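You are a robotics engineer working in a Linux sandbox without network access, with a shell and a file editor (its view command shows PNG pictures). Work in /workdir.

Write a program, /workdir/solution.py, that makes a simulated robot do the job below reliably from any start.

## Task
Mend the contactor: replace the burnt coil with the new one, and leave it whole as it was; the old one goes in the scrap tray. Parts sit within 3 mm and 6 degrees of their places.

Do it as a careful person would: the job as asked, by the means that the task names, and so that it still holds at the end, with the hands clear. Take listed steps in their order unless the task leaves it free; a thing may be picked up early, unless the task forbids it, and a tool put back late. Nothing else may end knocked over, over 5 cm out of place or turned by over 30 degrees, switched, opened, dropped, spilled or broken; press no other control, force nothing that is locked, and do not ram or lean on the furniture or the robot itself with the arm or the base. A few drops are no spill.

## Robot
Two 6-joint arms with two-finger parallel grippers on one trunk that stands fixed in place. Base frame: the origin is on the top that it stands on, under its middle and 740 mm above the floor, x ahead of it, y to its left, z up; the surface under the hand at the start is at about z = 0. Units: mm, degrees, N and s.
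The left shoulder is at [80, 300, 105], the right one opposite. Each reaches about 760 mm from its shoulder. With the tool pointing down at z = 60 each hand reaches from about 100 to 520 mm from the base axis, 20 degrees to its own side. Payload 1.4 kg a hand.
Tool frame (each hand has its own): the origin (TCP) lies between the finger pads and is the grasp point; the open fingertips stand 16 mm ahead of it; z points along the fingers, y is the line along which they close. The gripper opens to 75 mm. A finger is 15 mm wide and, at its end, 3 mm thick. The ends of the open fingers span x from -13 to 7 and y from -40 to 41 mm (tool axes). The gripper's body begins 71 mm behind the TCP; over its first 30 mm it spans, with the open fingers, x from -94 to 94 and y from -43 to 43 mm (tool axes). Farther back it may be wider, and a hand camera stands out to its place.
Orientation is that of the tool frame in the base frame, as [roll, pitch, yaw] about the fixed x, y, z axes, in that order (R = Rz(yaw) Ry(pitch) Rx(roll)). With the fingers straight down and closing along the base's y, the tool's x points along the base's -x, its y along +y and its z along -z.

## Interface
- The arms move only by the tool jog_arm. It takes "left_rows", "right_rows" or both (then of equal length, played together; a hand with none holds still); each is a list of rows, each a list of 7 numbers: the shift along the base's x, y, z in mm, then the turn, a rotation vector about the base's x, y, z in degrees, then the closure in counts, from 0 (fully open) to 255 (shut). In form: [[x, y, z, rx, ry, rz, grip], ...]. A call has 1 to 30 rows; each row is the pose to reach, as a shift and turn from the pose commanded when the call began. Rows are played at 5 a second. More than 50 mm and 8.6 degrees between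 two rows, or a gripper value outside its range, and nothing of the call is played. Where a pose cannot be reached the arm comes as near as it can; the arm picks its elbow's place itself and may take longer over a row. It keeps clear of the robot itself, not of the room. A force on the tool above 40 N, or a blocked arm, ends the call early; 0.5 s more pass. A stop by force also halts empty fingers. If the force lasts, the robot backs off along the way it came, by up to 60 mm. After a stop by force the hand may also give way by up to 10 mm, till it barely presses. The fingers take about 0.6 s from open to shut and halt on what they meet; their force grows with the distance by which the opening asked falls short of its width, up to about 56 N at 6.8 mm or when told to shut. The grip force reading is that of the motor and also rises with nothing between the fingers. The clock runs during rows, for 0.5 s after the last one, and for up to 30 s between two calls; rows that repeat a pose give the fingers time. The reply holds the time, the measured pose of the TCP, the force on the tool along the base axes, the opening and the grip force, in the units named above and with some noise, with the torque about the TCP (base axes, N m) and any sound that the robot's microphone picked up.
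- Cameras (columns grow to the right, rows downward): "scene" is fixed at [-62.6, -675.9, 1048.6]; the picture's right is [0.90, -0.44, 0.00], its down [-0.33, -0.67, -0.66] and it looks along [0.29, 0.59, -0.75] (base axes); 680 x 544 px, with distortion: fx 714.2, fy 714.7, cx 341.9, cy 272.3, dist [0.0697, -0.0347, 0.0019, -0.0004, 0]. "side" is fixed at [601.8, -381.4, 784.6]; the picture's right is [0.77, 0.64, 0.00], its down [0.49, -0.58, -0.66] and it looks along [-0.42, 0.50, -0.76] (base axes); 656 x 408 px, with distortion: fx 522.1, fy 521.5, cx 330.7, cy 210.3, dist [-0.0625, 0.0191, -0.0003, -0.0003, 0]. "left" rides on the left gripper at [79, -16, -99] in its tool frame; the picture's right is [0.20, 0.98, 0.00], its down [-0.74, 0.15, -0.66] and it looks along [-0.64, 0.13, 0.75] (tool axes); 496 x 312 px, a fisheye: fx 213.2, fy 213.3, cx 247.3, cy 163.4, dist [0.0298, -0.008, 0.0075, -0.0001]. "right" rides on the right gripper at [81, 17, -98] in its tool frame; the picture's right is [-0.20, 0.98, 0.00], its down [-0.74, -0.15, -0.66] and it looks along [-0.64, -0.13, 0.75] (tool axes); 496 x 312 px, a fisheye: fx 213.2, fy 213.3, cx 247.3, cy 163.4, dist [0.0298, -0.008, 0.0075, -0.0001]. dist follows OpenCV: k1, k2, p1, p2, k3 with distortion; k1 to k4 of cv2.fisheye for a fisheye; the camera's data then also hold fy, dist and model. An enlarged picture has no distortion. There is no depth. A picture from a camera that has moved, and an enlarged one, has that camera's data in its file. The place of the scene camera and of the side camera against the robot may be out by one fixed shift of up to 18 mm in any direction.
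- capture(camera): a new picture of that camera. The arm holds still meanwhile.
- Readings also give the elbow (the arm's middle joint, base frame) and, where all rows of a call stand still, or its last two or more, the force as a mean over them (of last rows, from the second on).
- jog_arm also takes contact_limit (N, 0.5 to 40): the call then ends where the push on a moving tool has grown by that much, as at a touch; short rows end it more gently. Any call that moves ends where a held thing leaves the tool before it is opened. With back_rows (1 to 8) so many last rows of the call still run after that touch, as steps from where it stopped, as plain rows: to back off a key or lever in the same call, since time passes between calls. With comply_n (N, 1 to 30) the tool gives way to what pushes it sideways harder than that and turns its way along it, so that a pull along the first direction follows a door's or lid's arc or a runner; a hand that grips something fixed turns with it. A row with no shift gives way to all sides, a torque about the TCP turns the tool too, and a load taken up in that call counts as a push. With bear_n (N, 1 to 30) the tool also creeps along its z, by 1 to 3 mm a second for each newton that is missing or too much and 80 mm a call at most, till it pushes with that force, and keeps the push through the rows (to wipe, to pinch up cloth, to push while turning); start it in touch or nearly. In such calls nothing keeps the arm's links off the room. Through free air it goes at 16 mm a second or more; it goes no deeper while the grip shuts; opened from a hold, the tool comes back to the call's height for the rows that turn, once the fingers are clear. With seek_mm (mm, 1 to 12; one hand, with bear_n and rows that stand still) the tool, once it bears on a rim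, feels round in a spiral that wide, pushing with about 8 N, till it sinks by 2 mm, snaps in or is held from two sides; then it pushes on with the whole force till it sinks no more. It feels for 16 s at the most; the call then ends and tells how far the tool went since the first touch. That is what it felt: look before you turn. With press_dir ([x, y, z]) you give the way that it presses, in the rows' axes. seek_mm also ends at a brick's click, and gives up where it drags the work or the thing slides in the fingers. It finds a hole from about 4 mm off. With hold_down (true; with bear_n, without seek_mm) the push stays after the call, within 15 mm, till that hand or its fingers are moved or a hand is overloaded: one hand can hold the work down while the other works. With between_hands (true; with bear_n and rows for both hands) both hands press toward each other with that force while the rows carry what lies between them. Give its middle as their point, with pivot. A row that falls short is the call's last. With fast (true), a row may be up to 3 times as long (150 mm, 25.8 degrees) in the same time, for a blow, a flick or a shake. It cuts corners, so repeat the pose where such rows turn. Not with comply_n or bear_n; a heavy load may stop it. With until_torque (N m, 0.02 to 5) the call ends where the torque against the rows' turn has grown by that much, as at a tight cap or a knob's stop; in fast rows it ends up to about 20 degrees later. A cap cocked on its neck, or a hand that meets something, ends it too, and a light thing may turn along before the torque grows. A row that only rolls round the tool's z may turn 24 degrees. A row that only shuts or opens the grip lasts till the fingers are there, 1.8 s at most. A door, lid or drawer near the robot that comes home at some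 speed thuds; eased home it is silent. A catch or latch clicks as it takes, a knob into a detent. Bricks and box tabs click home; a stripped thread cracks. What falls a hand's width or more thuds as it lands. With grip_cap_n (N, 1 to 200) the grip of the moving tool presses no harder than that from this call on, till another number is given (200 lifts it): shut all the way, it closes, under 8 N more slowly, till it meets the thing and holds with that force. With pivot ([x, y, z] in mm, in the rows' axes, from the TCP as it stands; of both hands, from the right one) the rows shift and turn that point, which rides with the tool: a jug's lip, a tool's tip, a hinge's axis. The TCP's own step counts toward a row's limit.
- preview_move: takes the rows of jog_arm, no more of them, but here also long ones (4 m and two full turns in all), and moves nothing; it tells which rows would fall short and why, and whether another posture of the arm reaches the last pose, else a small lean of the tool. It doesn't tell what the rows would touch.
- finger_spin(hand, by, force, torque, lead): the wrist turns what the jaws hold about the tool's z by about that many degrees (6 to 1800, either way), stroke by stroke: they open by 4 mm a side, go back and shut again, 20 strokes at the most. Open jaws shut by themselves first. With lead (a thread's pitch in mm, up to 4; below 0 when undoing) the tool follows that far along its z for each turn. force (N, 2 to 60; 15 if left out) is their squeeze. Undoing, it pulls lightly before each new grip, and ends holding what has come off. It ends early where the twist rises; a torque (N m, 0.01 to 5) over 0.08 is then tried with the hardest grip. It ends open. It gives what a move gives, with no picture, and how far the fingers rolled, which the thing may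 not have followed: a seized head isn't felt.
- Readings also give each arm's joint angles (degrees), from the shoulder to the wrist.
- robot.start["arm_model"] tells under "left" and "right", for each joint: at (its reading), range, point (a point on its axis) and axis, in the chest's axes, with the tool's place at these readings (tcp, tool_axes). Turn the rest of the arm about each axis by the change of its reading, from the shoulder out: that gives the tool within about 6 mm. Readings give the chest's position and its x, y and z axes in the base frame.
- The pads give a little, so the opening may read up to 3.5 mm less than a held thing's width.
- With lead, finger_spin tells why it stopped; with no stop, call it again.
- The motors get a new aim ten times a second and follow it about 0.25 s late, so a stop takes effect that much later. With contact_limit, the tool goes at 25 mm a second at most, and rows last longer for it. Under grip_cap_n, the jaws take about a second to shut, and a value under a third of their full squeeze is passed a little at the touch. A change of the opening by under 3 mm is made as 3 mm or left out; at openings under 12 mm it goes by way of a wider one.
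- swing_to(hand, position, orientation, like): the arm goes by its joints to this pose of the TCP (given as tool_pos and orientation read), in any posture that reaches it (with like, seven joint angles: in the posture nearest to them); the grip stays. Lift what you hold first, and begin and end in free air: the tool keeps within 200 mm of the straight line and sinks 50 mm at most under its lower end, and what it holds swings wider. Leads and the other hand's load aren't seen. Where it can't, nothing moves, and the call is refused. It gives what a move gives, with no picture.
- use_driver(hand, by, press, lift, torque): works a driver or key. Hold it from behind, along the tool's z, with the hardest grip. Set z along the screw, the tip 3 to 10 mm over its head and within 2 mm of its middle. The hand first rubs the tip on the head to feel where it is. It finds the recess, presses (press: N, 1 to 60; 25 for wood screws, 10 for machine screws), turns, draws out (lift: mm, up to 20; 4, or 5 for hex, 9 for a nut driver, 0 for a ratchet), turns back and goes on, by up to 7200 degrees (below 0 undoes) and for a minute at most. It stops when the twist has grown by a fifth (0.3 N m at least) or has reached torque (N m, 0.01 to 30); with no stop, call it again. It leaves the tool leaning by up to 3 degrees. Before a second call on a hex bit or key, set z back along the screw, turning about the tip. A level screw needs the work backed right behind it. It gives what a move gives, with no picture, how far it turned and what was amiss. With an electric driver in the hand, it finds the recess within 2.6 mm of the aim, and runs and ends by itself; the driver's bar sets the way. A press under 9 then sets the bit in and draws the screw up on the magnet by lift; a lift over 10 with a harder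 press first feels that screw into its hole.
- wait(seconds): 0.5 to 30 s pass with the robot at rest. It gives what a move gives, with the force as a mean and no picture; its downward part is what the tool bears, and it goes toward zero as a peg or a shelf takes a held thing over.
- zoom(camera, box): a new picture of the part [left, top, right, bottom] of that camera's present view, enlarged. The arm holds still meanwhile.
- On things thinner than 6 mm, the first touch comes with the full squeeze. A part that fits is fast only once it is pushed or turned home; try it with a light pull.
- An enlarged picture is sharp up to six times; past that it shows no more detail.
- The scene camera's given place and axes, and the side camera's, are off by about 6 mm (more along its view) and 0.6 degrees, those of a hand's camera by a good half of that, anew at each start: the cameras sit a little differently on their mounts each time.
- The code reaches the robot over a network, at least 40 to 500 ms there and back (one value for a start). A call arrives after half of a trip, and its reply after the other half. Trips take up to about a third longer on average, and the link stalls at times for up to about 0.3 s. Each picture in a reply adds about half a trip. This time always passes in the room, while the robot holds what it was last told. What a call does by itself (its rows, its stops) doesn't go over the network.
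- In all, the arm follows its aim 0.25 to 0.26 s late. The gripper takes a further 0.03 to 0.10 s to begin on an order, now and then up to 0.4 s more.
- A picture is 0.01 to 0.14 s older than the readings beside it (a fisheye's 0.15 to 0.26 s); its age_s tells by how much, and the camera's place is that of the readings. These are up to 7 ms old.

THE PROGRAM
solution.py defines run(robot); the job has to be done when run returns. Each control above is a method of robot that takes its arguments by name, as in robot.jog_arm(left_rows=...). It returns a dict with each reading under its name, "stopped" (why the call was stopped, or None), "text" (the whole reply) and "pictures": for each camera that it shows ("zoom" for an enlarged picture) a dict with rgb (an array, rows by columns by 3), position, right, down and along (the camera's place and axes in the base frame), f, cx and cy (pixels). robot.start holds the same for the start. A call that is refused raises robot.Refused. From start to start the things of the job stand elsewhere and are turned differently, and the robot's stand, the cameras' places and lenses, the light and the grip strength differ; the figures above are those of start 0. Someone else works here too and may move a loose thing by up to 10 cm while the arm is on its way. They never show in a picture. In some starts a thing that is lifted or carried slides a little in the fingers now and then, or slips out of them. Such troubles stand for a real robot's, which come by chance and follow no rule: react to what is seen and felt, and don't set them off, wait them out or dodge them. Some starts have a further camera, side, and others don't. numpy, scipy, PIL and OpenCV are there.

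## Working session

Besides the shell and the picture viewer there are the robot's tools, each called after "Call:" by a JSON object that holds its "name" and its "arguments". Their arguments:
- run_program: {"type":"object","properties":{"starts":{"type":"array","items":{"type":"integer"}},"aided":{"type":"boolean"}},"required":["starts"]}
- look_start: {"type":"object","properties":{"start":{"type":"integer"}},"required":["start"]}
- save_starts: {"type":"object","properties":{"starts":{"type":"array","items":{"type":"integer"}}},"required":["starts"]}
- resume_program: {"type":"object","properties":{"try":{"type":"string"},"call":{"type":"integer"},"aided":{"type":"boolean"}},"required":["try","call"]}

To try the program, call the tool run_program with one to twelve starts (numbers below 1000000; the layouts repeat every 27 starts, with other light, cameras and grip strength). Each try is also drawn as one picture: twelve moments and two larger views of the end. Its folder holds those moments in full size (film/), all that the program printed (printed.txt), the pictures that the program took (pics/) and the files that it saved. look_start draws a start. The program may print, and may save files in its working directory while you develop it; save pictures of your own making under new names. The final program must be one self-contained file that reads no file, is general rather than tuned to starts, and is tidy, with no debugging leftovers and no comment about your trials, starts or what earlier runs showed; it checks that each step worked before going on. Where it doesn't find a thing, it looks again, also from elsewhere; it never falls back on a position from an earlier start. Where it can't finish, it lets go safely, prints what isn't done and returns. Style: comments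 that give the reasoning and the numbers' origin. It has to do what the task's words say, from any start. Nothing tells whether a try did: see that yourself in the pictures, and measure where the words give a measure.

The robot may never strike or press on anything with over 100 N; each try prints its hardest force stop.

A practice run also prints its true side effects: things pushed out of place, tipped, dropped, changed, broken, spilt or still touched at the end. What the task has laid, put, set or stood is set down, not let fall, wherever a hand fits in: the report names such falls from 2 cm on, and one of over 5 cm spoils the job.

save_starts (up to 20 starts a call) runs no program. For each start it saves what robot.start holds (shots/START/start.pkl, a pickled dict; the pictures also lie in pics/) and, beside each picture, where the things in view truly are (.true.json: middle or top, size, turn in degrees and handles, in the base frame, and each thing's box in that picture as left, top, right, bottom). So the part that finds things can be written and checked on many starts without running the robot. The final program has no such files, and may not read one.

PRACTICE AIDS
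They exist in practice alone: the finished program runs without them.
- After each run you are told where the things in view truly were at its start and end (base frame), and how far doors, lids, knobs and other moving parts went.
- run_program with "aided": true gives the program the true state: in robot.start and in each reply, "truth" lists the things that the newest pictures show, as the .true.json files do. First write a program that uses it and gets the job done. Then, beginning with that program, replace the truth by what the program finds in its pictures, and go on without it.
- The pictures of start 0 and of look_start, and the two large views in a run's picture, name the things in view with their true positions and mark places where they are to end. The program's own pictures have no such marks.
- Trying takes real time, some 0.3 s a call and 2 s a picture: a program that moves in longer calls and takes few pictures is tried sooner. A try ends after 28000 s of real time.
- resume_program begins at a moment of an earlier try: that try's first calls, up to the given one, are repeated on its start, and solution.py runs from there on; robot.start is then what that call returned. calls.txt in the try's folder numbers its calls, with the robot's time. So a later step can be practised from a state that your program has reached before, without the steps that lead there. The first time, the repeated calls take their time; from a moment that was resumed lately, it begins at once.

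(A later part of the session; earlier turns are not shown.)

```bash
cd /workdir && cat src/f_bench.py
```

```text
# ----------------------------------------------------------------------------------------------
# The bench: what stands where, and how things are found on it.
# ----------------------------------------------------------------------------------------------

CELL = 4  # mm; the chart of the table covers what the hands can reach and the leaflet behind it
CELLS = np.stack(np.meshgrid(np.arange(70, 760, CELL), np.arange(-620, 620, CELL), [0.0], indexing="ij"), -1)[:, :, 0]
FIXED = (0.05, 0.05, 0.05, 0.02, 0.02, 0.02)  # freedom of the bolted base, in mm and degrees
SEATED = (1.5, 1.5, 1.5, 2, 2, 3)
STANDING = (4, 4, 0.7, 0.7, 0.7, 5)
LOOSE = (200, 200, 0.5, 0.3, 0.3, 90)  # anywhere on the table: it tells the hand its height and tilt, but no more
ASKEW = (200, 200, 50, 90, 90, 90)
# A true fit finds 70 to 99 % of the edges, but a shape in a wrong lie can still find 60 %, and the spring even more.
GOOD, FAIR, SURE, CERTAIN = 0.45, 0.55, 0.7, 0.82
PAD = np.array([-4.0, 0, 6])  # the middle of the pads' outer part, in the tool's frame


class Thing:
    """Something on the table. Unless it is known, its pose T is only a guess; in a hand it has none."""

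    def __init__(self, name, shape, T=None, bulk=None):
        self.name, self.shape, self.T, self.known = name, shape, T, T is not None
        self.bulk = bulk or [solid for solid in shape.solids if np.ptp(solid.points, axis=0).min() > 1]
        self.rests = [shift(-shape.middle[0], -shape.middle[1], 0)]  # how it may lie, its middle over the origin
        self.radius = size(shape.high - shape.low) / 2

    def put_at(self, T, known=True):
        self.T, self.known = T, known

    def distance(self, points):
        """No more than each point's distance from the thing, and negative inside it."""
        local = self.T[:3, :3].T @ points.reshape(-1, 3).T - (self.T[:3, 3] @ self.T[:3, :3])[:, None]
        gap = np.maximum(self.shape.low[:, None] - local, local - self.shape.high[:, None]).max(0)
        near = gap < 70
        if near.any():
            close = local[:, near].T
            gap[near] = np.min([solid.distance(close) for solid in self.bulk], axis=0)
        return gap.reshape(points.shape[:-1])

    @property
    def middle(self):
        return apply(self.T, self.shape.middle)

    @property
    def heights(self):
        return apply(self.T, self.shape.hull)[:, 2]

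    def grounded(self, turn):
        """The pose with this orientation that touches the table, its middle over the origin."""
        T = pose(turn[:3, :3]) @ shift(*-self.shape.middle)
        return raised(T, -apply(T, self.shape.hull)[:, 2].min())


# A way to hold a part: the line that the fingers close along, as a turn about its z (and a roll towards that),
# the part's width there, and the pads' height on it.
Hold = namedtuple("Hold", "turn width height cost roll", defaults=[0, 0])


class Part(Thing):
    """A loose part.

    seat is the height of its foot in the contactor, and entry how far above that it meets its guides.
    It is best gripped with the hand pitched forward by pitch. It is as good as before when turned by symmetry.
    """

    def __init__(self, name, shape, seat, entry, holds, pitch, force=60, symmetry=180):
        hull = Solid(shape.hull, MAT, outlined=False)
        super().__init__(name, shape, bulk=[hull])
        self.seat, self.entry, self.force, self.symmetry = seat, entry, force, symmetry
        self.round = not shape.solids
        ways = []
        for hold, back, tilt in product(holds, (0, 180), range(-180, 180, 5)):
            grasp = raised(spin(hold.roll, 0, 0) @ aimed((0, 0, 0), tilt, hold.turn + back) @ shift(*-PAD), hold.height)
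            fingers = apply(grasp, finger_points(hold.width + 1))
            if all(solid.distance(fingers).min() > -0.5 for solid in shape.solids):
                ways.append((grasp, hold.width, hold.cost + abs(tilt - pitch) / 10))
        self.grasps, self.widths, self.awkward = map(np.array, zip(*ways))
        steps = [np.linspace(a, b, int((b - a) / 10) + 2) for a, b in zip(shape.low, shape.high)]
        grid = np.stack(np.meshgrid(*steps), -1).reshape(-1, 3)
        self.skin = np.vstack([shape.hull, grid[(hull.distance(grid) < 1) & (hull.distance(grid) > -6)]])
        # It can lie on each face of its hull that its middle stands well over. The spring's two ends are alike.
        for normal in hull.planes[np.argsort(-np.abs(hull.planes[:, :3]).max(1)), :3]:
            turn = Rotation.align_vectors([(0, 0, -1), (1, 0.3, 0)], [normal, (1, 0.3, 0.1)], weights=[1e6, 1])[0]
            lie = self.grounded(turn.as_matrix())
            corners = apply(lie, shape.hull)
            steady = ConvexHull(corners[corners[:, 2] < 0.2, :2]).equations[:, 2].max() < -0.8
            new = all(rest[2, :3] @ lie[2, :3] < 0.9 for rest in self.rests) and not (self.round and lean(lie) > 176)
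            if steady and new:
                self.rests.append(lie)

    def like(self, T, other):
        """The pose T, turned about the part's axis to the other's heading as far as that leaves the part the same."""
        turn = heading(inv(T) @ other)
        return T @ spin(0, 0, turn if self.round else self.symmetry * round(turn / self.symmetry))

    def turn_over(self):
        """Takes it to lie end for end, in the same place."""
        middle = self.shape.middle
        self.T = self.T @ shift(*middle) @ spin(180, 0, 0) @ shift(*-middle)

    def toppling(self, lie):
        """Slants from which it drops onto this lie when let go: 0.65 of the way to where it would fall over."""
        corners = apply(lie, self.shape.hull)
        foot, height = corners[corners[:, 2] < 0.1], apply(lie, self.shape.middle)[2]
        ways = [v / size(v) for v in np.vstack([lie[:3, :3].T, -lie[:3, :3].T]) * (1, 1, 0) if size(v) > 0.8]
        return [self.grounded(spin(*0.65 * np.degrees(np.arctan2((foot @ v).max(), height)) * np.cross(UP, v)) @ lie)
                for v in ways]


def unlike(seen, colour):
    """0 for pixels of this colour, 1 for clearly different ones. Shade counts for little, hue for much."""
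    shade = np.log((seen.sum(-1) + 30) / (np.sum(colour, -1) + 30))
    return 1 - np.exp(-((hue(seen) - hue(np.asarray(colour, float))) ** 2).sum(-1) / 0.07 ** 2 - (shade / 0.9) ** 2)


def patches(mask, least=4):
    """The connected patches of a mask of the chart that are so many cells wide, each as the points of its cells."""
    wide = cv2.morphologyEx(mask.astype(np.uint8), cv2.MORPH_OPEN, np.ones((least, least)))
    count, labels = cv2.connectedComponents(wide)
    return [CELLS[labels == k] for k in range(1, count)]


def box_about(centre, radius, height):
    return np.array([(centre[0] + radius * np.cos(a), centre[1] + radius * np.sin(a), z)
                     for a in np.radians(np.arange(0, 360, 45)) for z in (0, height)])


class Bench:
    def __init__(self):
        # Entries: the core's top is 26 mm over the coil's seat, the coil's ring 3 mm high, the carrier's
        # middle leg 14 mm long and the cover's guide walls 40 mm high. The pads' heights keep the fingertips
        # over the base's rim and the coil's ring. The wrist can only lift the cover clear when pitched by
        # 20 degrees or more. The costly holds are for a part that has fallen over. A harder squeeze than
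        # 20 N can shoot the round spring out of the fingers.
        coil = [Hold(0, 46, 19.5), Hold(90, 38, 19.5)]
        spring = [Hold(turn, 30, 17) for turn in range(0, 180, 15)] + [Hold(0, 20, 10, cost=10, roll=90)]
        self.old = Part("burnt coil", OLD_COIL, 20, 26, coil, 20)
        self.new = Part("new coil", NEW_COIL, 20, 26, coil, 20)
        self.spring = Part("spring", SPRING, 48, 3, spring, 15, force=20, symmetry=15)
        self.carrier = Part("carrier", CARRIER, 54, 14, [Hold(0, 40, 31), Hold(90, 62, 14, cost=5)], 15, symmetry=360)
        self.cover = Part("cover", COVER, 24, 40, [Hold(0, 56, 55), Hold(90, 45, 80, cost=5)], 20, symmetry=360)
        self.parts = [self.old, self.new, self.spring, self.carrier, self.cover]
        self.base, self.tray = Thing("base", BASE), Thing("scrap tray", TRAY)
        # The chart gives the leaflet's place to about 8 mm, so it gets that much more room.
        self.leaflet = Thing("leaflet", Shape([Solid(LEAFLET.hull * (1.08, 1.04, 1.02), WHITE, False)]))
        self.stand = Thing("robot", STAND, np.eye(4))
        self.things = [self.base, self.tray, self.leaflet, self.stand, *self.parts]
        self.clutter = []  # whatever else stands on the table
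        self.sights = []  # wide views, each with the hand's mat colour and what that hand had before its camera
        self.bare = np.zeros(CELLS.shape[:2], bool)
        self.marks = None  # the print on the cover's top, as first seen

    def seat(self, part):
        return self.base.T @ shift(0, 0, part.seat)

    def standing(self, but=None):
        return [thing for thing in self.things + self.clutter if thing.T is not None and thing is not but]

    def scene(self, but=None):
        return [(thing.shape, thing.T) for thing in self.things if thing.known and thing is not but]

    def clearance(self, points, but=None):
        return np.min([thing.distance(points) for thing in self.standing(but)], axis=0)

    # -- the chart

    def glance(self, hand):
        self.sights.append((hand.capture(), hand.mat, hand.in_front()))

    def colours(self, view, mat, height=0):
        """The colour that a view shows at each cell, in the light that makes the mat look as listed."""
        X = apply(inv(view.T), CELLS + (0, 0, height))
        uv = view.pixels(X).astype(np.float32)
        return cv2.remap(view.smooth, uv[..., 0], uv[..., 1], cv2.INTER_LINEAR) * (MAT / mat), view.shows(X), X

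    def yellow_patches(self, height):
        """Yellow things in the newest sight, as they would lie at this height."""
        seen, shown, _ = self.colours(*self.sights[-1][:2], height)
        red, green, blue = np.moveaxis(seen, -1, 0)
        yellow = shown & (green > 1.7 * blue + 10) & (np.abs(red / (green + 1) - 1.15) < 0.3)
        return patches(cv2.morphologyEx(yellow.astype(np.uint8), cv2.MORPH_CLOSE, np.ones((3, 3))), least=1)

    def judge(self, view, mat, in_front):
        """The cells that a sight shows as mat, those that no known thing comes near hiding, and its dark spots."""
        seen, shown, X = self.colours(view, mat)
        hidden = np.zeros_like(shown)
        scene = in_front + [(shape, inv(view.T) @ T) for shape, T in self.scene()]
        hidden[shown] = trace(scene, X[shown] / X[shown][:, 2:])[3] >= 0
        light = np.clip(seen.mean(-1), 0, 255).astype(np.uint8)
        like_mat = (np.linalg.norm(hue(seen) - hue(np.array(MAT)), axis=-1) < 0.04) & (light > 0.4 * np.mean(MAT))
        clear = shown & (cv2.dilate(hidden.astype(np.uint8), np.ones((5, 5))) == 0)
        # Shadows are wide and soft, while the spring is a small dark spot of almost the mat's hue.
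        return shown & ~hidden & like_mat, clear, clear & (light < 0.8 * cv2.medianBlur(light, 17))

    def chart(self):
        """Marks the bare mat. Returns the middles of the patches that neither it nor a known thing accounts for."""
        mat, clear, dark = np.sum([self.judge(*sight) for sight in self.sights], axis=0)
        self.bare = (mat > 0) & (dark <= 0.55 * clear)
        # A larger patch is the table's edge, and a farther one is out of the hands' way.
        found = [patch for patch in patches((clear > 0) & ~self.bare)
                 if np.ptp(patch, axis=0).max() < 260 and patch[:, 0].min() < 560]
        # What is not known is taken as 55 mm high, and as a little wider than it shows.
        lumps = [np.vstack([patch + corner for corner in box_about((0, 0), 10, 55)]) for patch in found]
        self.clutter = [Thing("something", Shape([Solid(lump, GREY, False)]), np.eye(4)) for lump in lumps]
        return [patch.mean(0) for patch in found]

    def strike_out(self, centre, radius):
        self.bare &= np.linalg.norm(CELLS[..., :2] - centre[:2], axis=-1) > radius

    def still_bare(self, hand, centre, radius):
        """Whether the mat is free there, as far as the hand can see past its load."""
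        mat, clear, _ = self.judge(hand.capture(), hand.mat, hand.in_front())
        return not patches(clear & ~mat & (np.linalg.norm(CELLS[..., :2] - centre[:2], axis=-1) < radius))

    def place_leaflet(self):
        """Its foot is a rectangle without bare mat inside and with much of it along the front and the ends."""
        best, middle = 0, np.array(self.bare.shape[::-1]) / 2
        depth, length = (int(side / CELL) for side in (LEAFLET.high - LEAFLET.low)[:2])
        for angle in range(-40, 41):
            M = cv2.getRotationMatrix2D(tuple(middle), -angle, 1)
            bare = cv2.warpAffine(self.bare.astype(np.float32), M, self.bare.shape[::-1])
            inner, outer = (cv2.boxFilter(bare, -1, (length + 2 * band, depth + 2 * band), normalize=False,
                                          borderType=cv2.BORDER_CONSTANT) for band in (0, 3))
            score = outer - 2 * inner
            if score.max() > best:
                row, column = np.unravel_index(score.argmax(), score.shape)
                column, row = cv2.invertAffineTransform(M) @ (column, row, 1)
                best = score.max()
                self.leaflet.put_at(shift(*(CELLS[0, 0] + (CELL * row, CELL * column, 0))) @ spin(0, 0, angle))

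    # -- single things

    def cover_turn(self, hand, T):
        """The half turn, or none, that puts the cover's pose T right; only its terminal marks tell the ends apart.

        Their picture matches the first one by about 0.95 the same way round, and by 0.77 the other way.
        """
        top = apply(T, np.stack(np.meshgrid(np.linspace(-22, 22, 111), np.linspace(-27, 27, 136), [89]), -1)[:, :, 0])
        view = hand.zoom(top.reshape(-1, 3))
        uv = view.pixels(apply(inv(view.T), top)).astype(np.float32)
        light = cv2.remap(view.smooth[..., 1], uv[..., 0], uv[..., 1], cv2.INTER_LINEAR) + 1
        ink = np.minimum(cv2.GaussianBlur(light, (0, 0), 1) / cv2.GaussianBlur(light, (0, 0), 5), 1)
        ink[:, 32:-32] = 1  # the window in the middle is the same either way
        if self.marks is None:
            self.marks = ink[4:-4, 4:-4]  # which leaves 1.6 mm to slide
        same, other = (cv2.matchTemplate(np.rot90(ink, k).copy(), self.marks, cv2.TM_CCOEFF_NORMED).max()
                       for k in (0, 2))
        return spin(0, 0, 180 * (other > max(same + 0.05, 0.7)))

    def coil_reversed(self, hand):
        """Whether the new coil is seen to lie the other way round than it was fitted; its edges hardly tell.

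        Only the flange with the ring has brass terminals. Their blue is 0.3 of their red, and the flange's 0.9.
        """
        view = hand.zoom(apply(self.new.T, NEW_COIL.hull))
        T = inv(view.T) @ self.new.T
        facing = -T[:3, 2] @ T[:3, 3] / size(T[:3, 3])  # above 0 where that flange is towards the camera
        X = apply(T, [(x, y, 28 * (facing > 0)) for x in (-2, 0, 2) for y in (-20.3, 20.3)])
        scene = hand.in_front() + [(shape, inv(view.T) @ place) for shape, place in self.scene(but=self.new)]
        uv = view.pixels(X[trace(scene, X / X[:, 2:])[0] > X[:, 2]])
        red, _, blue = view.smooth[tuple(np.rint(uv[view.inside(uv)]).astype(int).T[::-1])].T
        return abs(facing) > 0.35 and len(red) > 3 and (np.sum(blue < 0.6 * red) > 1) != (facing > 0)

    def measure(self, hand, view, thing, T, freedom, seen=None):
        """Fits a thing near the pose T.

        A wrong turn of the spring about its axis misplaces it by up to 3 mm and yet fits fairly. So twelve
        are tried, and the present one has a start of eight edge points, which is about the scatter.
        """
        turns = [spin(0, 0, turn) for turn in range(0, 360 if thing is self.spring else 1, 30)]
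        fits = [hand.measure(view, thing.shape, T @ turn, freedom, self.scene(but=thing),
                             None if seen is None else seen @ turn) for turn in turns]
        return max(fits, key=lambda fit: fit.closeness + 8 / (fit.count + 1) * (fit is fits[0]))

    def lies(self, thing, centre):
        """Lists of the ways in which a thing may lie near a point, likeliest first, each with its freedom."""
        def headed(rests, step):
            return [spin(0, 0, turn) @ rest for rest in rests for turn in range(0, 360, step)]
        yield headed(thing.rests[:1], 15), LOOSE
        if isinstance(thing, Part) and thing.T is not None:
            # It may have come down on the contactor, at any height and tilted a little.
            near = size((centre - self.base.middle)[:2]) < 150
            tilts = (0, 0), (20, 0), (-20, 0), (0, 20), (0, -20)
            slants = [spin(x, y, z) @ thing.T for x, y in tilts for z in (-25, 0, 25)]
            yield [raised(thing.grounded(T), z) for T in slants for z in range(0, 101 if near else 1, 16)], ASKEW
            yield headed(thing.rests[1:], 20), ASKEW
            if near:
                yield [raised(T, z) for T in headed(thing.rests, 30) for z in (20, 42, 64)], ASKEW

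    def can_lie(self, thing, T):
        """Whether a thing could stay in this pose, give or take 10 mm. The leaflet's drawings fit only in mid-air."""
        if not isinstance(thing, Part):
            return True
        skin = apply(T, thing.skin)
        if skin[:, 2].min() < -10 or self.leaflet.distance(skin).min() < -20:
            return False
        gaps = [other.distance(skin) for other in self.things if other.T is not None and other is not thing]
        props = skin[np.min(gaps, axis=0) < 10] - apply(T, thing.shape.middle)
        # Off the table, what it touches must lie on all sides of its middle.
        return skin[:, 2].min() < 10 or len(props) > 0 and (props @ box_about((0, 0), 1, 0).T).max(0).min() > -5

    def recognise(self, hand, thing, centre, reach, lists):
        """Looks for a thing within reach of a point, in these lies. Returns a fit, or None.

        Its picture in each lie is slid over a close view; the best few matches are then fitted.
        """
        n, others = 124, self.scene(but=thing)
        top = max(thing.shape.high[2], 0 if thing.T is None else thing.heights.max())
        view = hand.zoom(box_about(centre, reach + 0.7 * thing.radius, top))
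        seen = cv2.resize(view.smooth, (n, n), interpolation=cv2.INTER_AREA) * (MAT / hand.mat)
        grid = np.stack(np.meshgrid(np.arange(n), np.arange(n)), -1).reshape(-1, 2)
        uv = (grid + 0.5) * view.rgb.shape[1::-1] / n - 0.5
        rays = view.rays(uv)
        depth, behind, _, _ = trace([(shape, inv(view.T) @ T) for shape, T in others] + hand.in_front(), rays)
        # For each pixel: how high up the known thing is that it shows, and how ill that explains its colour.
        cover = view.T[2, 3] + np.minimum(depth, 1e4) * np.minimum(rays @ view.T[2, :3], -1e-3)
        unexplained = unlike(seen, behind.reshape(n, n, 3))

        @lru_cache(maxsize=None)
        def gain(colour, height):
            """What each pixel gains by this colour; 0.2 is allowed for the perspective, which changes as it slides."""
            return ((unexplained - unlike(seen, colour) + 0.2) * (cover.reshape(n, n) < height)).astype(np.float32)

        def match(lie):
            middle = np.r_[centre[:2], apply(lie, thing.shape.middle)[2]]
            anchor = np.abs(uv - view.pixels(apply(inv(view.T), middle))).sum(1).argmin()
            places = view.on_level(uv, middle[2])
            _, colours, _, hit = trace([(thing.shape, inv(view.T) @ shift(*centre[:2], 0) @ lie)], rays)
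            score = np.zeros((n, n))
            for colour in map(tuple, np.unique(colours[hit == 0], axis=0)):
                mask = ((colours == colour).all(1) & (hit == 0)).reshape(n, n).astype(np.float32)
                score += cv2.filter2D(gain(WIRES if colour == STEEL else colour, round(middle[2]) + 8), -1, mask,
                                      anchor=(int(anchor % n), int(anchor // n)), borderType=cv2.BORDER_CONSTANT)
            score = np.where(np.linalg.norm(places - middle, axis=1) < reach, score.ravel(), 0)
            return score.max() * (score.max() > 0.1 * (hit == 0).sum()), shift(*places[score.argmax(), :2], 0) @ lie

        def candidates():
            # A part that has slid down into the contactor shows too little to be matched, so its way is tried first.
            if isinstance(thing, Part) and thing.T is not None and size((thing.middle - self.base.T[:3, 3])[:2]) < 40:
                yield [raised(thing.like(self.seat(thing), thing.T), z) for z in range(0, thing.entry + 4, 4)], SEATED
            for lies, freedom in lists:
                matches = sorted(map(match, lies), key=lambda found: -found[0])[:8 if freedom is ASKEW else 4]
                yield [T for score, T in matches if score > 0], freedom
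        best = None
        for places, freedom in candidates():
            fits = [hand.measure(view, thing.shape, T, freedom, others) for T in places]
            fit = max((fit for fit in fits if self.can_lie(thing, fit.place)), key=lambda fit: fit.merit, default=None)
            if fit and fit.quality > GOOD:
                close = hand.zoom(apply(hand.camera @ fit.T, thing.shape.hull))
                for _ in range(2):
                    fit = self.measure(hand, close, thing, fit.place, freedom, seen=fit.T)
                if fit.quality > SURE and self.can_lie(thing, fit.place) and fit.beats(best):
                    best = fit
            if best and best.quality > CERTAIN:
                break
        return best
```

```bash
cd /workdir && cat src/h_job.py
```

```text
# ----------------------------------------------------------------------------------------------
# The job.
# ----------------------------------------------------------------------------------------------

# Lookouts of the left hand (mirrored for the right): position, pitch, yaw. The first three are over 5 cm
# above the contactor and short of the leaflet, wherever those stand. At the last a hand waits, swung aside.
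LOOKOUTS = [((220, 300, 165), 0, -25), ((230, 150, 190), 8, -10), ((220, 190, 185), 8, -60),
            ((340, 300, 200), 15, -55), ((210, 360, 165), 0, 35), ((120, 440, 165), 0, 70)]
NARROW = 12  # mm; opened no more than this, the fingers hide least


def gap_between(shape, A, B):
    """How far the corners of a shape at A are from those at B: sideways at its foot, and in height."""
    foot = np.array([(x, y, 0) for x in (shape.low[0], shape.high[0]) for y in (shape.low[1], shape.high[1])])
    gap = apply(A, foot) - apply(B, foot)
    return np.linalg.norm(gap[:, :2], axis=1).max(), gap[:, 2].mean()


def travelled(shape, A, B):
    """The longest way that a corner of the shape goes from pose A to pose B."""
    return np.linalg.norm(apply(A, shape.hull) - apply(B, shape.hull), axis=1).max()


class Job:
    def __init__(self, robot):
        self.robot = robot
        self.hands = [Hand(robot, "left", 1), Hand(robot, "right", -1)]
        self.bench = Bench()
        self.planner = Planner(self.bench, self.hands)
        self.busy = None  # the hand that is away from where it waits
        self.way_up = None  # while that hand is down among things: the height from which it came
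        self.fast = False  # whether the cover has been pressed home
        self.shaken = False  # whether the parts in the contactor may have been knocked since they were last seen
        self.failures = 0  # troubles since a part was last put somewhere

    @property
    def load(self):
        return self.busy and self.busy.load

    # -- getting about

    def lookout(self, hand, k):
        (x, y, z), pitch, yaw = LOOKOUTS[k]
        return hand.within_limits(hand.arm.joints(aimed((x, hand.side * y, z), pitch, hand.side * yaw)), 3)

    def travel(self, hand, q):
        """Takes a hand to a posture in free air. Only one hand is out over the work at a time."""
        if self.busy is not hand:
            self.withdraw()
        self.busy = hand
        if np.abs(q - hand.q).max() > 1:
            hand.follow(self.planner.route(hand, q), 32)

    def withdraw(self):
        if self.busy:
            self.travel(self.busy, self.lookout(self.busy, -1))
        self.busy = None

    def back_out(self, hand):
        if self.way_up is not None:
            hand.rise(self.way_up)
        self.way_up = None

    def get_clear(self, hand):
        """A part can slide down in the fingers, so the hand rises till the part is seen to hang in free air."""
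        for extra in (4, 10, 16, 22):  # a loaded arm can stay a centimetre under its command
            lack = self.planner.lacking(hand)
            if not lack:
                return
            hand.rise(hand.tool[2, 3] + lack + extra)
            self.look(hand)
        raise Trouble(f"the {hand.load.name} does not get clear")

    def carry(self, hand, q):
        """Takes the load to a posture. Before the way narrows it is looked at; returns False if it has slid."""
        path, hold = self.planner.route(hand, q), hand.hold
        roomy = np.flatnonzero(np.linalg.norm((hand.tool_at(path) - hand.tool_at(q))[:, :3, 3], axis=1) > 70)
        if len(roomy) > 4:
            hand.follow(path[:roomy[-1] + 1], 14)
            path = path[roomy[-1] + 1:]
            self.look(hand)
            if travelled(hand.load.shape, hold, hand.hold) > 6:
                return False
        hand.follow(path, 14)
        return True

    # -- looking

    def look(self, hand, thing=None, freedom=STANDING, needed=FAIR):
        """One close view: corrects the hand by the base, and measures its load and this thing anew.

        Returns whether the thing is where it should be; if not, it is no longer known.
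        """
        bench, load = self.bench, hand.load
        with_base = (thing is None and load is None) or size((hand.tool[:3, 3] - bench.base.middle)[:2]) < 70
        points = [apply(bench.base.T, BASE.hull)] if with_base else []
        points += [apply(thing.T, thing.shape.hull)] if thing else []
        points += [apply(hand.tool @ hand.hold, load.shape.hull)] if load else []
        view = hand.zoom(np.vstack(points))
        if load:
            self.check_load(hand, view)
        if with_base and not self.take_bearings(hand, view) and thing is None:
            return False
        if thing:
            fit = bench.measure(hand, view, thing, thing.T, freedom)
            if fit.count < 60 and fit.quality <= FAIR:
                return thing.known  # it is hidden from here, which tells nothing
            thing.known = fit.quality > needed
            if not thing.known:
                return False
            hand.believe(fit)
            thing.T = fit.place
        return True

    def take_bearings(self, hand, view):
        """Corrects the hand by the base. Returns whether that was found.

        It is bolted down, so if it does not show at its place, the hand is farther off than it knew.
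        Then all that was learned about its errors is doubted again, and a wider view is searched.
        """
        base, learned = self.bench.base, (hand.error, hand.doubt)
        fit = self.bench.measure(hand, view, base, base.T, FIXED)
        if fit.quality <= GOOD:
            hand.doubt = hand.doubt + np.diag(ERROR_SPREAD ** 2.0)
            view = hand.zoom(box_about(base.middle, 170, 60))
            hand.believe(self.bench.measure(hand, view, base, base.T, FIXED))
            fit = self.bench.measure(hand, view, base, base.T, FIXED)  # now with the right edges hidden
            if fit.quality <= SURE:
                hand.error, hand.doubt = learned
                return False
        hand.believe(fit)
        return True

    def check_load(self, hand, view):
        """Measures how the part sits in the fingers. It can slide along the pads and turn between them."""
        part, best = hand.load, None
        scene = hand.in_front()[:1] + [(shape, inv(hand.camera) @ T) for shape, T in self.bench.scene()]
        # It mostly slides down. Flat faces can also slide sideways, by up to half their width.
        slides = product((0,) if part.round else (0, 14, -14, 28, -28), (0, 10, 20))
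        guesses = [(0, 0, (1.5, 0.7, 1.5, 1.5, 2, 1.5))] + [(*slide, (6, 1, 6, 3, 10, 3)) for slide in slides]
        for aside, down, spread in guesses:
            guess = inv(hand.camera) @ raised(hand.tool @ shift(aside, 0, 0) @ hand.hold, -down)
            fit = Fit(view, part.shape, guess, spread, scene, inv(hand.hold) @ shift(*PAD))
            if not (aside or down) and fit.count < 60 and fit.quality <= GOOD:
                return  # it is hidden from the camera, which tells nothing
            hold = hand.mount @ fit.T
            on_pads = part.bulk[0].distance(apply(inv(hold), [PAD]))[0] < 11  # the fingertips reach 10 mm past that
            if on_pads and fit.quality > (SURE if aside else GOOD) and fit.beats(best):
                best = fit
                # A fit that comes back to the last one is right, even where grey on grey makes it faint.
                if fit.quality > SURE or travelled(part.shape, hold, hand.hold) < 1.2:
                    break
        if best is None:
            raise Trouble(f"the {part.name} is not seen in the fingers")
        hand.hold = hand.mount @ best.T

    def prepare(self):
        """Lifts the hands from where they start, finds each camera's place on its hand and swings them aside."""
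        for hand in (hand for hand in self.hands if hand.mount is hand.listed_mount):
            way = line(hand.read, hand.arm.forward(self.lookout(hand, 0)))
            hand.follow(hand.within_limits(hand.arm.joints(way)), 32)
            for k in (0, 4, 5):
                self.travel(hand, self.lookout(hand, k))
                if hand.find_mount():
                    break
            hand.open(NARROW)
            self.withdraw()

    def survey(self):
        """Finds the contactor and the leaflet, and charts the bare mat."""
        bench = self.bench
        fits = sorted(filter(None, map(self.find_contactor, self.hands)), key=lambda found: -found[1].quality)
        if not fits:
            raise Trouble("the contactor was not found")
        gap = between(fits[0][1].place, fits[-1][1].place)
        if size(gap[:3]) > 120 or size(gap[3:]) > 20:  # more than the hands' errors can make
            fits, gap = fits[:1], np.zeros(6)
        # Each hand errs in its own way. The room's frame is laid halfway, and both hands are tied to it.
        middle = moved(fits[0][1].place, gap / 2)
        bench.base.put_at(shift(*middle[:2, 3], 0) @ spin(0, 0, heading(middle)))
        for hand, fit in fits:
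            hand.believe(fit)
            hand.anchor(bench.base.T @ spin(0, 0, -heading(fit.place)) @ shift(*-fit.place[:2, 3], 0))
        for part in (bench.old, bench.spring, bench.carrier, bench.cover):
            part.put_at(bench.seat(part))
        bench.sights.clear()
        self.look_round((0, 1))
        # The robot's own mast stands where the readings put it, which is a little off in the room's frame.
        offsets = [hand.tool_at(q) - hand.arm.forward(q) for hand in self.hands for q in [self.lookout(hand, 1)]]
        bench.stand.T = shift(*np.mean(offsets, axis=0)[:2, 3], 0)
        bench.place_leaflet()

    def find_contactor(self, hand):
        """Its fault label, 18 x 80 mm of yellow, gives it away; so do the leaflet's drawings, till they are fitted."""
        bench, whole = self.bench, Thing("contactor", WHOLE)
        for k in range(3):
            self.travel(hand, self.lookout(hand, k))
            bench.glance(hand)
            labels = [patch.mean(0) for patch in bench.yellow_patches(8) if 15 < len(patch) < 250]
            for label in sorted(labels, key=size)[:4]:
                fit = bench.recognise(hand, whole, label, 80, bench.lies(whole, label))
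                if fit:
                    return hand, fit
        return None

    def go_and_see(self, hand, k):
        """Takes a hand to a lookout, unless something stands there, and corrects it by the base."""
        q = self.lookout(hand, k)
        if min(self.planner.body_room(hand, q[None])[0],
               self.planner.room(apply(hand.tool_at(q), finger_points(NARROW))).min()) < 15:
            return False
        self.travel(hand, q)
        if hand.width > NARROW + 5:
            hand.open(NARROW)
        if hand.faces(self.bench.base.middle):
            self.look(hand)
        return True

    def look_round(self, lookouts):
        """Adds the sights from these lookouts to the chart, and returns its odd patches."""
        for hand, k in product(self.hands, lookouts):
            if self.go_and_see(hand, k):
                self.bench.glance(hand)
        return self.bench.chart()

    def pick_out(self, hand, thing, centre, reach, thorough=True):
        """Whether the hand, as it stands, finds the thing near this point."""
        lists = self.bench.lies(thing, centre)
        lists = lists if thorough else [next(lists)]
        fit = hand.faces(centre) and self.bench.recognise(hand, thing, centre, reach, lists)
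        if fit:
            hand.believe(fit)
            # The shapes look the same after a half turn, so the heading that is nearer to the old one is kept.
            flip = thing.T is not None and thing.shape is not SPRING and abs(heading(inv(fit.place) @ thing.T)) > 90
            thing.put_at(fit.place @ spin(0, 0, 180 * flip))
        return bool(fit)

    def seek(self, thing, centre, reach, views, thorough=True):
        """Looks for the thing near a point from so many of the lookouts that see it best."""
        def hindrance(choice):
            """How far off and how slanting the sight is; being hidden counts as a metre more."""
            hand, k = choice
            room = inv(hand.tool_at(self.lookout(hand, k)) @ hand.mount)
            X = apply(room, box_about(centre, 25, 30))
            depth = np.maximum(X[:, 2], 1)
            scene = [(finger_shape(NARROW), inv(hand.mount))] + [(shape, room @ T) for shape, T in self.bench.scene()]
            hidden = ~hand.lens.shows(X) | (trace(scene, X / depth[:, None])[0] < depth - 40)
            return np.mean((X ** 2).sum(1) / depth + 1000 * hidden)
        for hand, k in sorted(product(self.hands, range(len(LOOKOUTS) - 1)), key=hindrance):
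            if views and self.go_and_see(hand, k):
                if self.pick_out(hand, thing, centre, reach, thorough):
                    return True
                views -= 1
        return False

    def find(self, thing):
        """Looks for a thing where it was last, then wherever the chart has an odd patch, from ever more lookouts."""
        bench = self.bench
        if thing.T is not None:
            centre = thing.middle * (1, 1, 0)
            if self.busy and self.pick_out(self.busy, thing, centre, 75) or self.seek(thing, centre, 110, views=1):
                return
            bench.sights.clear()
        for lookouts, views in (((), 1) if bench.sights else ((0, 1), 1)), ((2, 3, 4), 2):
            centres = self.look_round(lookouts)
            if thing.T is not None:
                centres += [other.middle * (1, 1, 0) for other in (bench.base, bench.tray) if other.known]
            centres.sort(key=lambda centre: size(centre - (bench.base if thing.T is None else thing).middle))
            # What has not been handled yet stands upright; the rest may have fallen over.
            modes = (False,) if thing.T is None else (False, True)
            if any(self.seek(thing, centre, 55, views, thorough) for thorough in modes for centre in centres):
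                bench.chart()
                return
        bench.sights.clear()
        raise Trouble(f"the {thing.name} was not found")

    # -- taking and putting

    def is_in(self, part, place):
        """Whether the part, as last seen, is in this place."""
        bench = self.bench
        if not part.known or place == "tray" and bench.tray.T is None:
            return False
        if place == "seat":
            gap = between(part.like(bench.seat(part), part.T), part.T)
            return size(gap[:2]) < 2.6 and abs(gap[2]) < 1.6 and size(gap[3:]) < 4.5  # 3 mm and 6 degrees are asked
        if place == "tray":
            x, y, _ = apply(inv(bench.tray.T), part.middle)
            return abs(x) < 50 and abs(y) < 35 and part.heights.min() < TRAY_FLOOR + 5
        return part.heights.min() < 7 and bench.base.distance(apply(part.T, part.skin)).min() > 0

    def beside(self, part):
        """The parts on the table that stand nearer to this one than they would be put, the nearest first."""
        gaps = {other: other.distance(apply(part.T, part.skin)).min() for other in self.bench.parts
                if other is not part and self.is_in(other, "table") and not self.is_in(other, "tray")}
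        return sorted((other for other in gaps if gaps[other] < 65), key=gaps.get)

    def steer(self, hand, part, now, goal, tolerance):
        """Looks and corrects till now() is within tolerance of goal(); both are poses of this part.

        The joints stick and slip by some tenths of a millimetre, so this is a matter of trying till it fits.
        """
        for attempt in range(12):
            if not self.look(hand, None if hand.load else part, SEATED):
                raise Trouble("the work is not seen")
            sideways, height = gap_between(part.shape, now(), goal())
            if sideways < tolerance * (1 + attempt / 8) and -1 - attempt / 8 < height < 1 + tolerance:
                return
            hand.nudge(goal() @ inv(now()) @ hand.tool, now()[:3, 3])
        raise Trouble("the hand does not settle")

    def take(self, part, place):
        """Grips the part and lifts it into free air. Returns early where it has been moved meanwhile."""
        part, hand, grasp, width, column = self.planner.taking(part, place, self.beside(part))
        planned, freedom = part.T, STANDING if self.is_in(part, "table") else SEATED
        self.shaken |= freedom is SEATED and not self.is_in(part, "seat")
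        self.travel(hand, hand.joints_for(raised(planned @ grasp, column.empty)))
        hand.open(column.opening)

        def target():
            """The grasp keeps the planned heading, which matters where the part is round."""
            return part.like(part.T, planned)
        if not self.look(hand, part, freedom):
            return
        if part is self.bench.cover:
            part.T = part.T @ self.bench.cover_turn(hand, part.T)
        if part is self.bench.new and self.bench.coil_reversed(hand):
            part.turn_over()
            return
        if gap_between(part.shape, planned, target())[0] > 8:
            return
        hand.straight(raised(target() @ grasp, column.empty))
        self.way_up = hand.tool[2, 3]
        if size(hand.straight(raised(target() @ grasp, 2))[:3]) > 10:
            raise Trouble(f"the fingers met something beside the {part.name}")
        self.steer(hand, part, lambda: hand.tool @ inv(grasp), target, 1.3)
        hand.shut(part.force)
        if abs(hand.width - width) > 4:
            raise Trouble(f"the fingers did not close on the {part.name}")
        hand.load, hand.hold, start = part, inv(hand.tool) @ part.T, hand.tool
        part.put_at(None, known=False)
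        self.way_up, self.fast = start[2, 3] + column.loaded, False
        hand.straight(raised(start, 7), pace=4, free=False)
        for force in range(6, 36, 3):  # a tight part needs up to 25 N; the arm stops itself at 40
            if hand.tool[2, 3] > start[2, 3] + 3.5:
                break
            if hand.bear(force * UP) or force == 33:
                raise Trouble(f"the {part.name} does not come free")
        hand.straight(raised(start, column.loaded), pace=6, free=False)
        self.way_up = None
        self.look(hand)

    def put(self, hand, place):
        """Takes the load to this place, or to a stop on the way, and leaves it there, unless the place has changed."""
        part, bench = hand.load, self.bench
        self.get_clear(hand)
        place, goal, column = self.planner.leaving(hand, place)
        if not self.carry(hand, hand.joints_for(raised(goal, column.loaded) @ inv(hand.hold))):
            return
        if place == "tray":
            planned = bench.tray.T
            if not (self.look(hand, bench.tray) or self.pick_out(hand, bench.tray, planned[:3, 3], 110)):
                bench.strike_out(planned[:3, 3], 190)  # someone may have moved it by 100 mm
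                return
            if gap_between(TRAY, planned, bench.tray.T)[0] > 12:
                return
            goal = bench.tray.T @ inv(planned) @ goal
        elif place == "table":
            self.look(hand)
            if not bench.still_bare(hand, apply(goal, part.shape.middle), part.radius + 10):
                bench.strike_out(apply(goal, part.shape.middle), part.radius)
                return
        self.way_up = (raised(goal, column.loaded) @ inv(hand.hold))[2, 3]
        if place != "seat":
            self.set_down(hand, goal)
        elif not self.insert(hand, goal, column.loaded):
            return
        self.release(hand, column.opening, column.empty)
        self.look(hand, part, SEATED, SURE if part is bench.spring else FAIR)
        self.failures = 0
        if place != "table":
            self.planner.mishaps.clear()

    def release(self, hand, opening, rise):
        hand.load.put_at(hand.tool @ hand.hold, known=False)
        self.way_up = hand.tool[2, 3] + rise
        hand.open(opening)
        self.back_out(hand)

    def set_down(self, hand, goal):
        """Away from the contactor the table's height is known to about 5 mm, so the last stretch goes by touch."""
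        hand.straight(raised(goal, 8) @ inv(hand.hold))
        if not hand.lower(25) or (hand.tool @ hand.hold)[2, 3] > goal[2, 3] + 12:
            self.bench.strike_out(goal[:3, 3], hand.load.radius)
            raise Trouble(f"the {hand.load.name} does not get down to the table")

    def insert(self, hand, seat, top):
        """Lines the part up just over its guides and lets it down. Returns False if what is under it is amiss."""
        part, bench = hand.load, self.bench

        def now():
            return hand.tool @ hand.hold

        def height():
            return now()[2, 3] - seat[2, 3]
        self.steer(hand, part, now, lambda: raised(part.like(seat, now()), min(height(), top)), 3)
        under = bench.parts[bench.parts.index(part) - 1]
        if self.shaken and under is not bench.old:
            self.shaken = False
            if not (self.look(hand, under, SEATED) and self.is_in(under, "seat")):
                self.way_up = None
                return False
        if part is bench.spring:
            self.tip_in(hand, seat)
            return True
        for attempt in range(4):
            # Each new attempt aims 1 mm aside, in case the pictures mislead.
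            goal = shift(*min(attempt, 1) * apply(spin(0, 0, 120 * attempt), (1, 0, 0))) @ seat
            self.steer(hand, part, now, lambda: raised(part.like(goal, now()), part.entry + 2.5), 0.7)
            if hand.lower(height() - part.entry + 3.5):
                hand.feel_round()
            if 8 < height() < part.entry - 1.5:
                hand.straight(raised(part.like(seat, now()), 3) @ inv(hand.hold), pace=5, free=False)
            hand.lower(height() + 3)
            self.look(hand)
            if part is bench.cover and height() < 8:
                self.press(hand)
                return True
            if height() < 3:
                return True
        self.shaken = True
        raise Trouble(f"the {part.name} stops short of its seat")

    def tip_in(self, hand, seat):
        """The spring has under a millimetre of play in the coil's ring, and neither is chamfered.

        So it is tilted by 9 degrees, which puts its far edge 4.5 mm under its near one. That edge is dipped in
        2.5 mm short of its place and pushed with 3 N against the ring, which centres it. There it is righted.
        """
        part = hand.load
        across = level(hand.tool[:3, 1]) * (1 if hand.slack(hand.q) > 10 else -1)  # or the other way, for the wrist
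        away = np.cross(across, UP)
        to_edge = part.shape.high[0] * away
        tilted = turned(part.like(seat, hand.tool @ hand.hold), seat[:3, 3] + to_edge, 9 * across)
        over = shift(*(part.entry + 1.5) * UP - 2.5 * away) @ tilted
        self.steer(hand, part, lambda: hand.tool @ hand.hold, lambda: over, 0.9)
        hand.lower(3, push=4)
        hand.bear(3 * away - UP)
        T = hand.tool @ hand.hold
        path = [turned(hand.tool, T[:3, 3] + to_edge, -tilt * across) for tilt in np.linspace(0, lean(T), 6)[1:]]
        hand.follow(hand.joints_for(np.array(path)) + hand.leads(3 * away - 3 * UP), pace=4, free=False)
        hand.relax()

    def press(self, hand):
        """Pushes till the cover snaps on, which takes 25 N at most."""
        for force in range(10, 35, 4):
            stop = hand.bear(-force * UP)
            snapped = "snap" in hand.reply["text"]
            if stop or snapped:
                break
        hand.relax()
        if not snapped:
            # The microphone may have missed it. A pull of 4 N is too little to open it again.
            start = hand.tool[2, 3]
            hand.bear(4 * UP)
            hand.relax()
            if hand.tool[2, 3] > start + 2.5:
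                raise Trouble("the cover has not snapped on")
        self.fast = True

    def unload(self):
        """The last resort with a load that can be brought nowhere: it is lowered onto whatever is under it."""
        if self.load:
            hand = self.busy
            for _ in range(25):
                if hand.straight(raised(hand.tool, -12), pace=5, free=False)[2] < -9:
                    break
            hand.relax()
            self.release(hand, hand.width + 13, 2 * hand.load.radius)

    def recover(self):
        """After a trouble: backs out the way the hand came, and finds out whether it still has its load."""
        hand, part = self.busy, self.load
        if hand is None:
            return
        hand.friction = FRICTION  # what was learned while something was in the way is wrong
        hand.relax()
        if part and hand.width < NARROW:
            # It has fallen, so it is now somewhere under the fingertips.
            part.put_at(hand.tool @ hand.hold, known=False)
            part.T = raised(part.T, -min(part.heights.min(), part.heights.max() - hand.tool[2, 3] + 30))
            hand.open(NARROW)
            self.way_up, self.shaken = max(hand.tool[2, 3] + 20, self.way_up or 0, 120), True
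        elif not part and hand.grip == 255:
            hand.open(max(hand.width, 30) + 13)
        self.back_out(hand)
        if self.failures > 4:
            self.unload()

    # -- the order of the work

    def remaining(self):
        """The steps still to do, as (part, place), in the leaflet's order."""
        bench = self.bench
        steps = [(bench.old, "tray")] + [(part, "seat") for part in bench.parts[1:]]
        while steps and self.is_in(*steps[0]) and (steps[0][0] is not bench.cover or self.fast):
            steps.pop(0)
        return steps

    def advance(self):
        """Does the one thing that the state of the bench calls for. Returns whether the job is done."""
        bench = self.bench
        if not bench.leaflet.known:
            self.prepare()
            self.survey()
        lost = [thing for thing in [bench.tray, *bench.parts] if not thing.known and thing is not self.load]
        if lost:
            self.put(self.busy, "table") if self.load else self.find(lost[0])
            return False
        steps = self.remaining()
        if not steps:
            self.withdraw()
            return True
        # Whatever is on the contactor out of its turn goes to the table first, from the top down.
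        top = max((part for part, _ in steps if part.known and not self.is_in(part, "table")),
                  key=lambda part: part.heights.max(), default=steps[0][0])
        part, place = steps[0] if top is steps[0][0] else (top, "table")
        if self.load:
            self.put(self.busy, place if self.load is part and self.failures < 2 else "table")
        else:
            self.take(part, place)
        return False

    def run(self):
        """Eight takes and eight puts do the job; the other rounds are for mishaps."""
        troubles, trouble = (Trouble, self.robot.Refused, np.linalg.LinAlgError), None
        for _ in range(80):
            try:
                if trouble:
                    self.recover()
                trouble = None
                if self.advance():
                    print("The contactor is mended, and the burnt coil is in the scrap tray.")
                    return
            except troubles as error:
                trouble, self.failures = error, self.failures + 1
                self.planner.mishaps.append((self.busy or self.hands[0]).tool)
                if self.failures > 8:
                    break
        for step in (self.recover, self.unload, self.withdraw):
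            try:
                step()
            except troubles as error:
                print(f"Could not clear the hands away: {error}")
        left = ", ".join(f"{part.name} into its {place}" for part, place in self.remaining())
        print(f"Giving up ({trouble or 'too many mishaps'}). Not done: {left or 'clearing the hands away'}.")


def run(robot):
    Job(robot).run()
```

```bash
cd /workdir && cat src/b_models.py; cat ed.py; cat rq.py; cat sm.py
```

```text
# ----------------------------------------------------------------------------------------------
# The things of the job. Sizes are measured from enlarged pictures of the parts (to about 0.3 mm);
# colours are how they look in even light. Each part's origin is the middle of its foot, z up, and
# x runs as in the contactor, whose fault label lies towards -x.
# ----------------------------------------------------------------------------------------------

MAT = (105, 150, 185)
PLATE, YELLOW, BLACK, GREY, WHITE = (205, 205, 205), (225, 205, 60), (58, 58, 62), (160, 168, 178), (235, 235, 232)
IRON, RED, COPPER, BLUE, FINGER = (85, 95, 105), (215, 65, 60), (175, 85, 35), (60, 80, 220), (70, 70, 72)
STEEL, TAB = (140, 144, 148), (150, 35, 15)  # the carrier's copper tabs mirror its red block
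WIRES = (78, 96, 108)  # the spring from afar, where its wire, its shade and the mat run together
PRINT = 0.05  # a label is a very thin solid
TRAY_FLOOR = 5


def base_solids():
    """The bolted plate with the housing's lower half: rim, two guide walls, the fixed core."""
    solids = [block((-75, 60), both(65), (0, 8), PLATE, top=1.5),
              block((-70, -52), both(40), (8, 8 + PRINT), YELLOW),
              block(both(41.7), both(27.5), (8, 20), BLACK),
              block(both(6), both(10), (20, 46), IRON, top=1.5)]
    for s in (-1, 1):
        solids += [block(side(s, 39, 42), both(28), (20, 24), BLACK),
                   block(both(39), side(s, 25, 28), (20, 24), BLACK),
                   block(side(s, 32.5, 38.5), both(24.5), (20, 64), BLACK, top=2),
                   block(side(s, 24, 31), both(10), (20, 46), IRON)]
        solids += [block(side(s, 26, 32.5), side(t, 10.6, 14.6), (20, 64), BLACK, top=1.4) for t in (-1, 1)]
    return solids


def cover_solids():
    solids = [block(both(42), both(28), (0, 70), GREY, top=0.8),
              block(both(22.5), both(28), (70, 89), WHITE, top=0.8),
              block(both(5.5), both(8), (89, 89 + PRINT), BLACK)]
    for s in (-1, 1):
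        solids += [block(side(s, 42, 42 + PRINT), (y - 5, y + 5), (52, 60), BLACK) for y in (-17, 0, 17)]
        solids += [disc(s * 32.5, y, 5.75, (70, 70 + PRINT), BLACK) for y in (-17, 0, 17)]
        solids += [block(both(28), side(s, 28, 28 + PRINT), (23.5, 55.5), PLATE)]
    return solids


def carrier_solids():
    solids = [block(both(31), both(9.5), (14, 22.8), IRON),
              block(both(5.5), both(9.5), (0, 14), IRON, foot=2),
              block(both(16), both(20), (14, 46), RED, top=1.5, foot=1.5),
              block(both(3.5), both(5.8), (46, 50), BLUE)]
    for s in (-1, 1):
        solids += [block(side(s, 24, 31), both(9.5), (0, 14), IRON, foot=0.6)]
        solids += [block(side(s, 16, 27), (y - 4, y + 4), (31, 32.5), TAB) for y in (-13.5, 0, 13.5)]
    return solids


def coil_solids(bobbin, winding, label, terminal):
    a = np.radians(np.arange(25) * 15)
    solids = [block(both(19), both(23), z, bobbin) for z in ((0, 3), (25, 28))]
    solids += [Solid([(s * (12.1 + 6.5 * np.cos(t)), r * (15.2 + 6.5 * np.sin(t)), z)
                      for s in (-1, 1) for r in (-1, 1) for t in a[:7:2] for z in (3, 25)], winding)]
    solids += [block(both(6.6), both(10.6), z, 0.45 * np.array(bobbin)) for z in ((28, 28 + PRINT), (-PRINT, 0))]
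    solids += [Solid([(r * np.cos(t), r * np.sin(t), z) for t in a[k:k + 2] for r in (16, 18.2) for z in (28, 31)],
                     bobbin) for k in range(24)]
    for s in (-1, 1):
        solids += [block(side(s, 18.6, 18.6 + PRINT), both(10), (9, 20), label),
                   block(both(4), side(s, 18.2, 22), (28, 28.3), terminal)]
    return solids


def tray_solids():
    solids = [block(both(66), both(51), (0, TRAY_FLOOR), YELLOW)]
    for s in (-1, 1):
        solids += [block(side(s, 66, 70), both(55), (0, 35), YELLOW), block(both(66), side(s, 51, 55), (0, 35), YELLOW)]
    return solids


@lru_cache(maxsize=None)
def finger_shape(width):
    """Both fingers in the tool's frame at this opening. The pad's end runs from x = -7.5 to 4.6."""
    def section(s, z, thick):
        k, pad = (16 - z) / 51, width / 2 + 0.03 * (16 - z)
        front, back = 4.6 + 2.3 * k, -7.5 - 40.3 * k
        return [(front, s * pad, z), (back, s * pad, z), (front, s * (pad + thick), z),
                (back / 2, s * (pad + thick / 2), z)]
    solids = [Solid(section(s, *a) + section(s, *b), FINGER) for s in (-1, 1)
              for a, b in (((16, 3.6), (-10, 6.3)), ((-10, 6.3), (-45, 18.1)))]
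    for s in (-1, 1):
        root = section(s, -45, 18.1) + section(s, -55, 23) + section(s, -66, 20)
        heel = [(-98, s * (width / 2 + y), z) for y in (2, 23) for z in (-52, -66)]
        solids += [Solid(root, FINGER), Solid([p for p in root if p[0] < 0] + heel, FINGER)]
    solids.append(block((-94, 0), both(45), (-101, -66), FINGER, outlined=False))
    return Shape(solids, keep=lambda p: (p[:, 2] > -36) & (np.abs(p[:, 2] + 10) > 0.01))


@lru_cache(maxsize=None)
def finger_points(width):
    """Points along the fingers' edges, every 4 mm towards the tips and every 12 mm at the roots."""
    points = Shape(finger_shape(width).solids, step=4).points
    return points[(points[:, 2] > -44) | (np.arange(len(points)) % 3 == 0)]


BASE = Shape(base_solids())
COVER = Shape(cover_solids())
CARRIER = Shape(carrier_solids())
NEW_COIL = Shape(coil_solids(WHITE, COPPER, YELLOW, (200, 165, 60)))
OLD_COIL = Shape(coil_solids((115, 80, 58), (55, 52, 52), (175, 120, 55), BLACK))
SPRING = Helix(13.8, 0.95, 20, 5, 0.7, STEEL)
TRAY = Shape(tray_solids(), step=3)
WHOLE = Shape(BASE.solids + [solid.placed(shift(0, 0, 24)) for solid in COVER.solids])
LEAFLET = Shape([Solid([(x, y, z) for x, z in ((-97, 0), (97, 0), (30, 265)) for y in both(210)], WHITE, False)])
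# The robot's own mast and the plates under its arms, with 10 mm to spare.
STAND = Shape([disc(0, 0, 58, (0, 90), BLACK), disc(0, 0, 40, (90, 900), BLACK)]
              + [block((10, 110), side(s, 190, 410), (0, 20), BLACK) for s in (-1, 1)], step=100)


def sub(f,a,b):
    f='/workdir/src/'+f;s=open(f).read();assert s.count(a)==1,(f,s.count(a),a);open(f,'w').write(s.replace(a,b))
def cut(f,a,b,new):
    """replaces from marker a up to marker b"""
    f='/workdir/src/'+f;s=open(f).read();assert s.count(a)==1,(f,s.count(a),a);i=s.index(a);j=s.index(b,i+1) if b else len(s);open(f,'w').write(s[:i]+new+s[j:])
"""python3 rq.py run shape calls... : cached replay; crops round the fitted shape"""
import sys;from dev2 import *
def fits(d):
    f=d+'/fits.pkl'
    if not os.path.exists(f):
        KEEP[0]=True;rb=Replay(d);j=Job(rb)
        try: j.run()
        except End: print('ended at',N[0],'of',len(rb.calls))
        pickle.dump(FITS,open(f,'wb'))
    return pickle.load(open(f,'rb'))
def crop(f,S=480,plain=False,m=1.35):
    v=f['view'];uv=v.pixels(apply(f['T'],f['shape'].hull));c=(uv.min(0)+uv.max(0))/2;r=max(np.ptp(uv,axis=0))/2*m
    sc=S/(2*r);im=cv2.warpAffine(v.rgb[:,:,::-1],np.array([[sc,0,S/2-sc*c[0]],[0,sc,S/2-sc*c[1]]]),(S,S),flags=cv2.INTER_CUBIC)
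    if not plain:
        for u in Edges(v,f['shape'],f['T'],f['others']).uv: cv2.circle(im,tuple(np.rint((u-c)*sc+S/2).astype(int)),1,(0,255,0),-1)
    cv2.putText(im,f"{f['call']} {f['name']} {f['q']:.2f}",(4,16),0,.55,(0,0,255),2);return im
if __name__=='__main__':
    F=fits(sys.argv[1]);ims=[]
    for c in sys.argv[3:]:
        G=[f for f in F if f['call']==int(c.rstrip('p')) and f['name']==sys.argv[2]]
        if G: ims.append(crop(max(G,key=lambda f:f['q']),plain=c[-1]=='p',m=1.9 if sys.argv[2]=='SPRING' else 1.3))
    mont(ims,'v/a.png',3)
"""summary of the latest runs: python3 sm.py first [last]"""
import sys,glob,re,os
a=int(sys.argv[1]);b=int(sys.argv[2]) if len(sys.argv)>2 else 10**6
for d in sorted(glob.glob('/workdir/runs/*'),key=lambda d:int(os.path.basename(d).split('_')[0])):
    n=int(os.path.basename(d).split('_')[0])
    if not a<=n<=b or not os.path.exists(d+'/log.txt'): continue
    L=open(d+'/log.txt').read().split('\n');part='';out=[];last=None
    for l in L:
        m=re.search(r'> take (.*) t=',l)
        if m: part=m.group(1)
        if '!!' in l and 'TROUBLE' in l or 'REFUSED' in l or 'thud' in l:
            t=re.sub(r'; the commanded.*|!! (TROUBLE in )?|stopped in row \d+ \(\w+ hand\): ','',l)[:90]+f' <{part}>'
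            if t.split(']',1)[1]!=last: out.append(t)
            last=t.split(']',1)[1]
    hands=''.join(m.group(1) for l in L for m in [re.search(r'taking (\w)',l)] if m)
    print(os.path.basename(d),hands,'snap' if any('snap' in l for l in L) else '-');[print('   ',o) for o in out[:6]]
```

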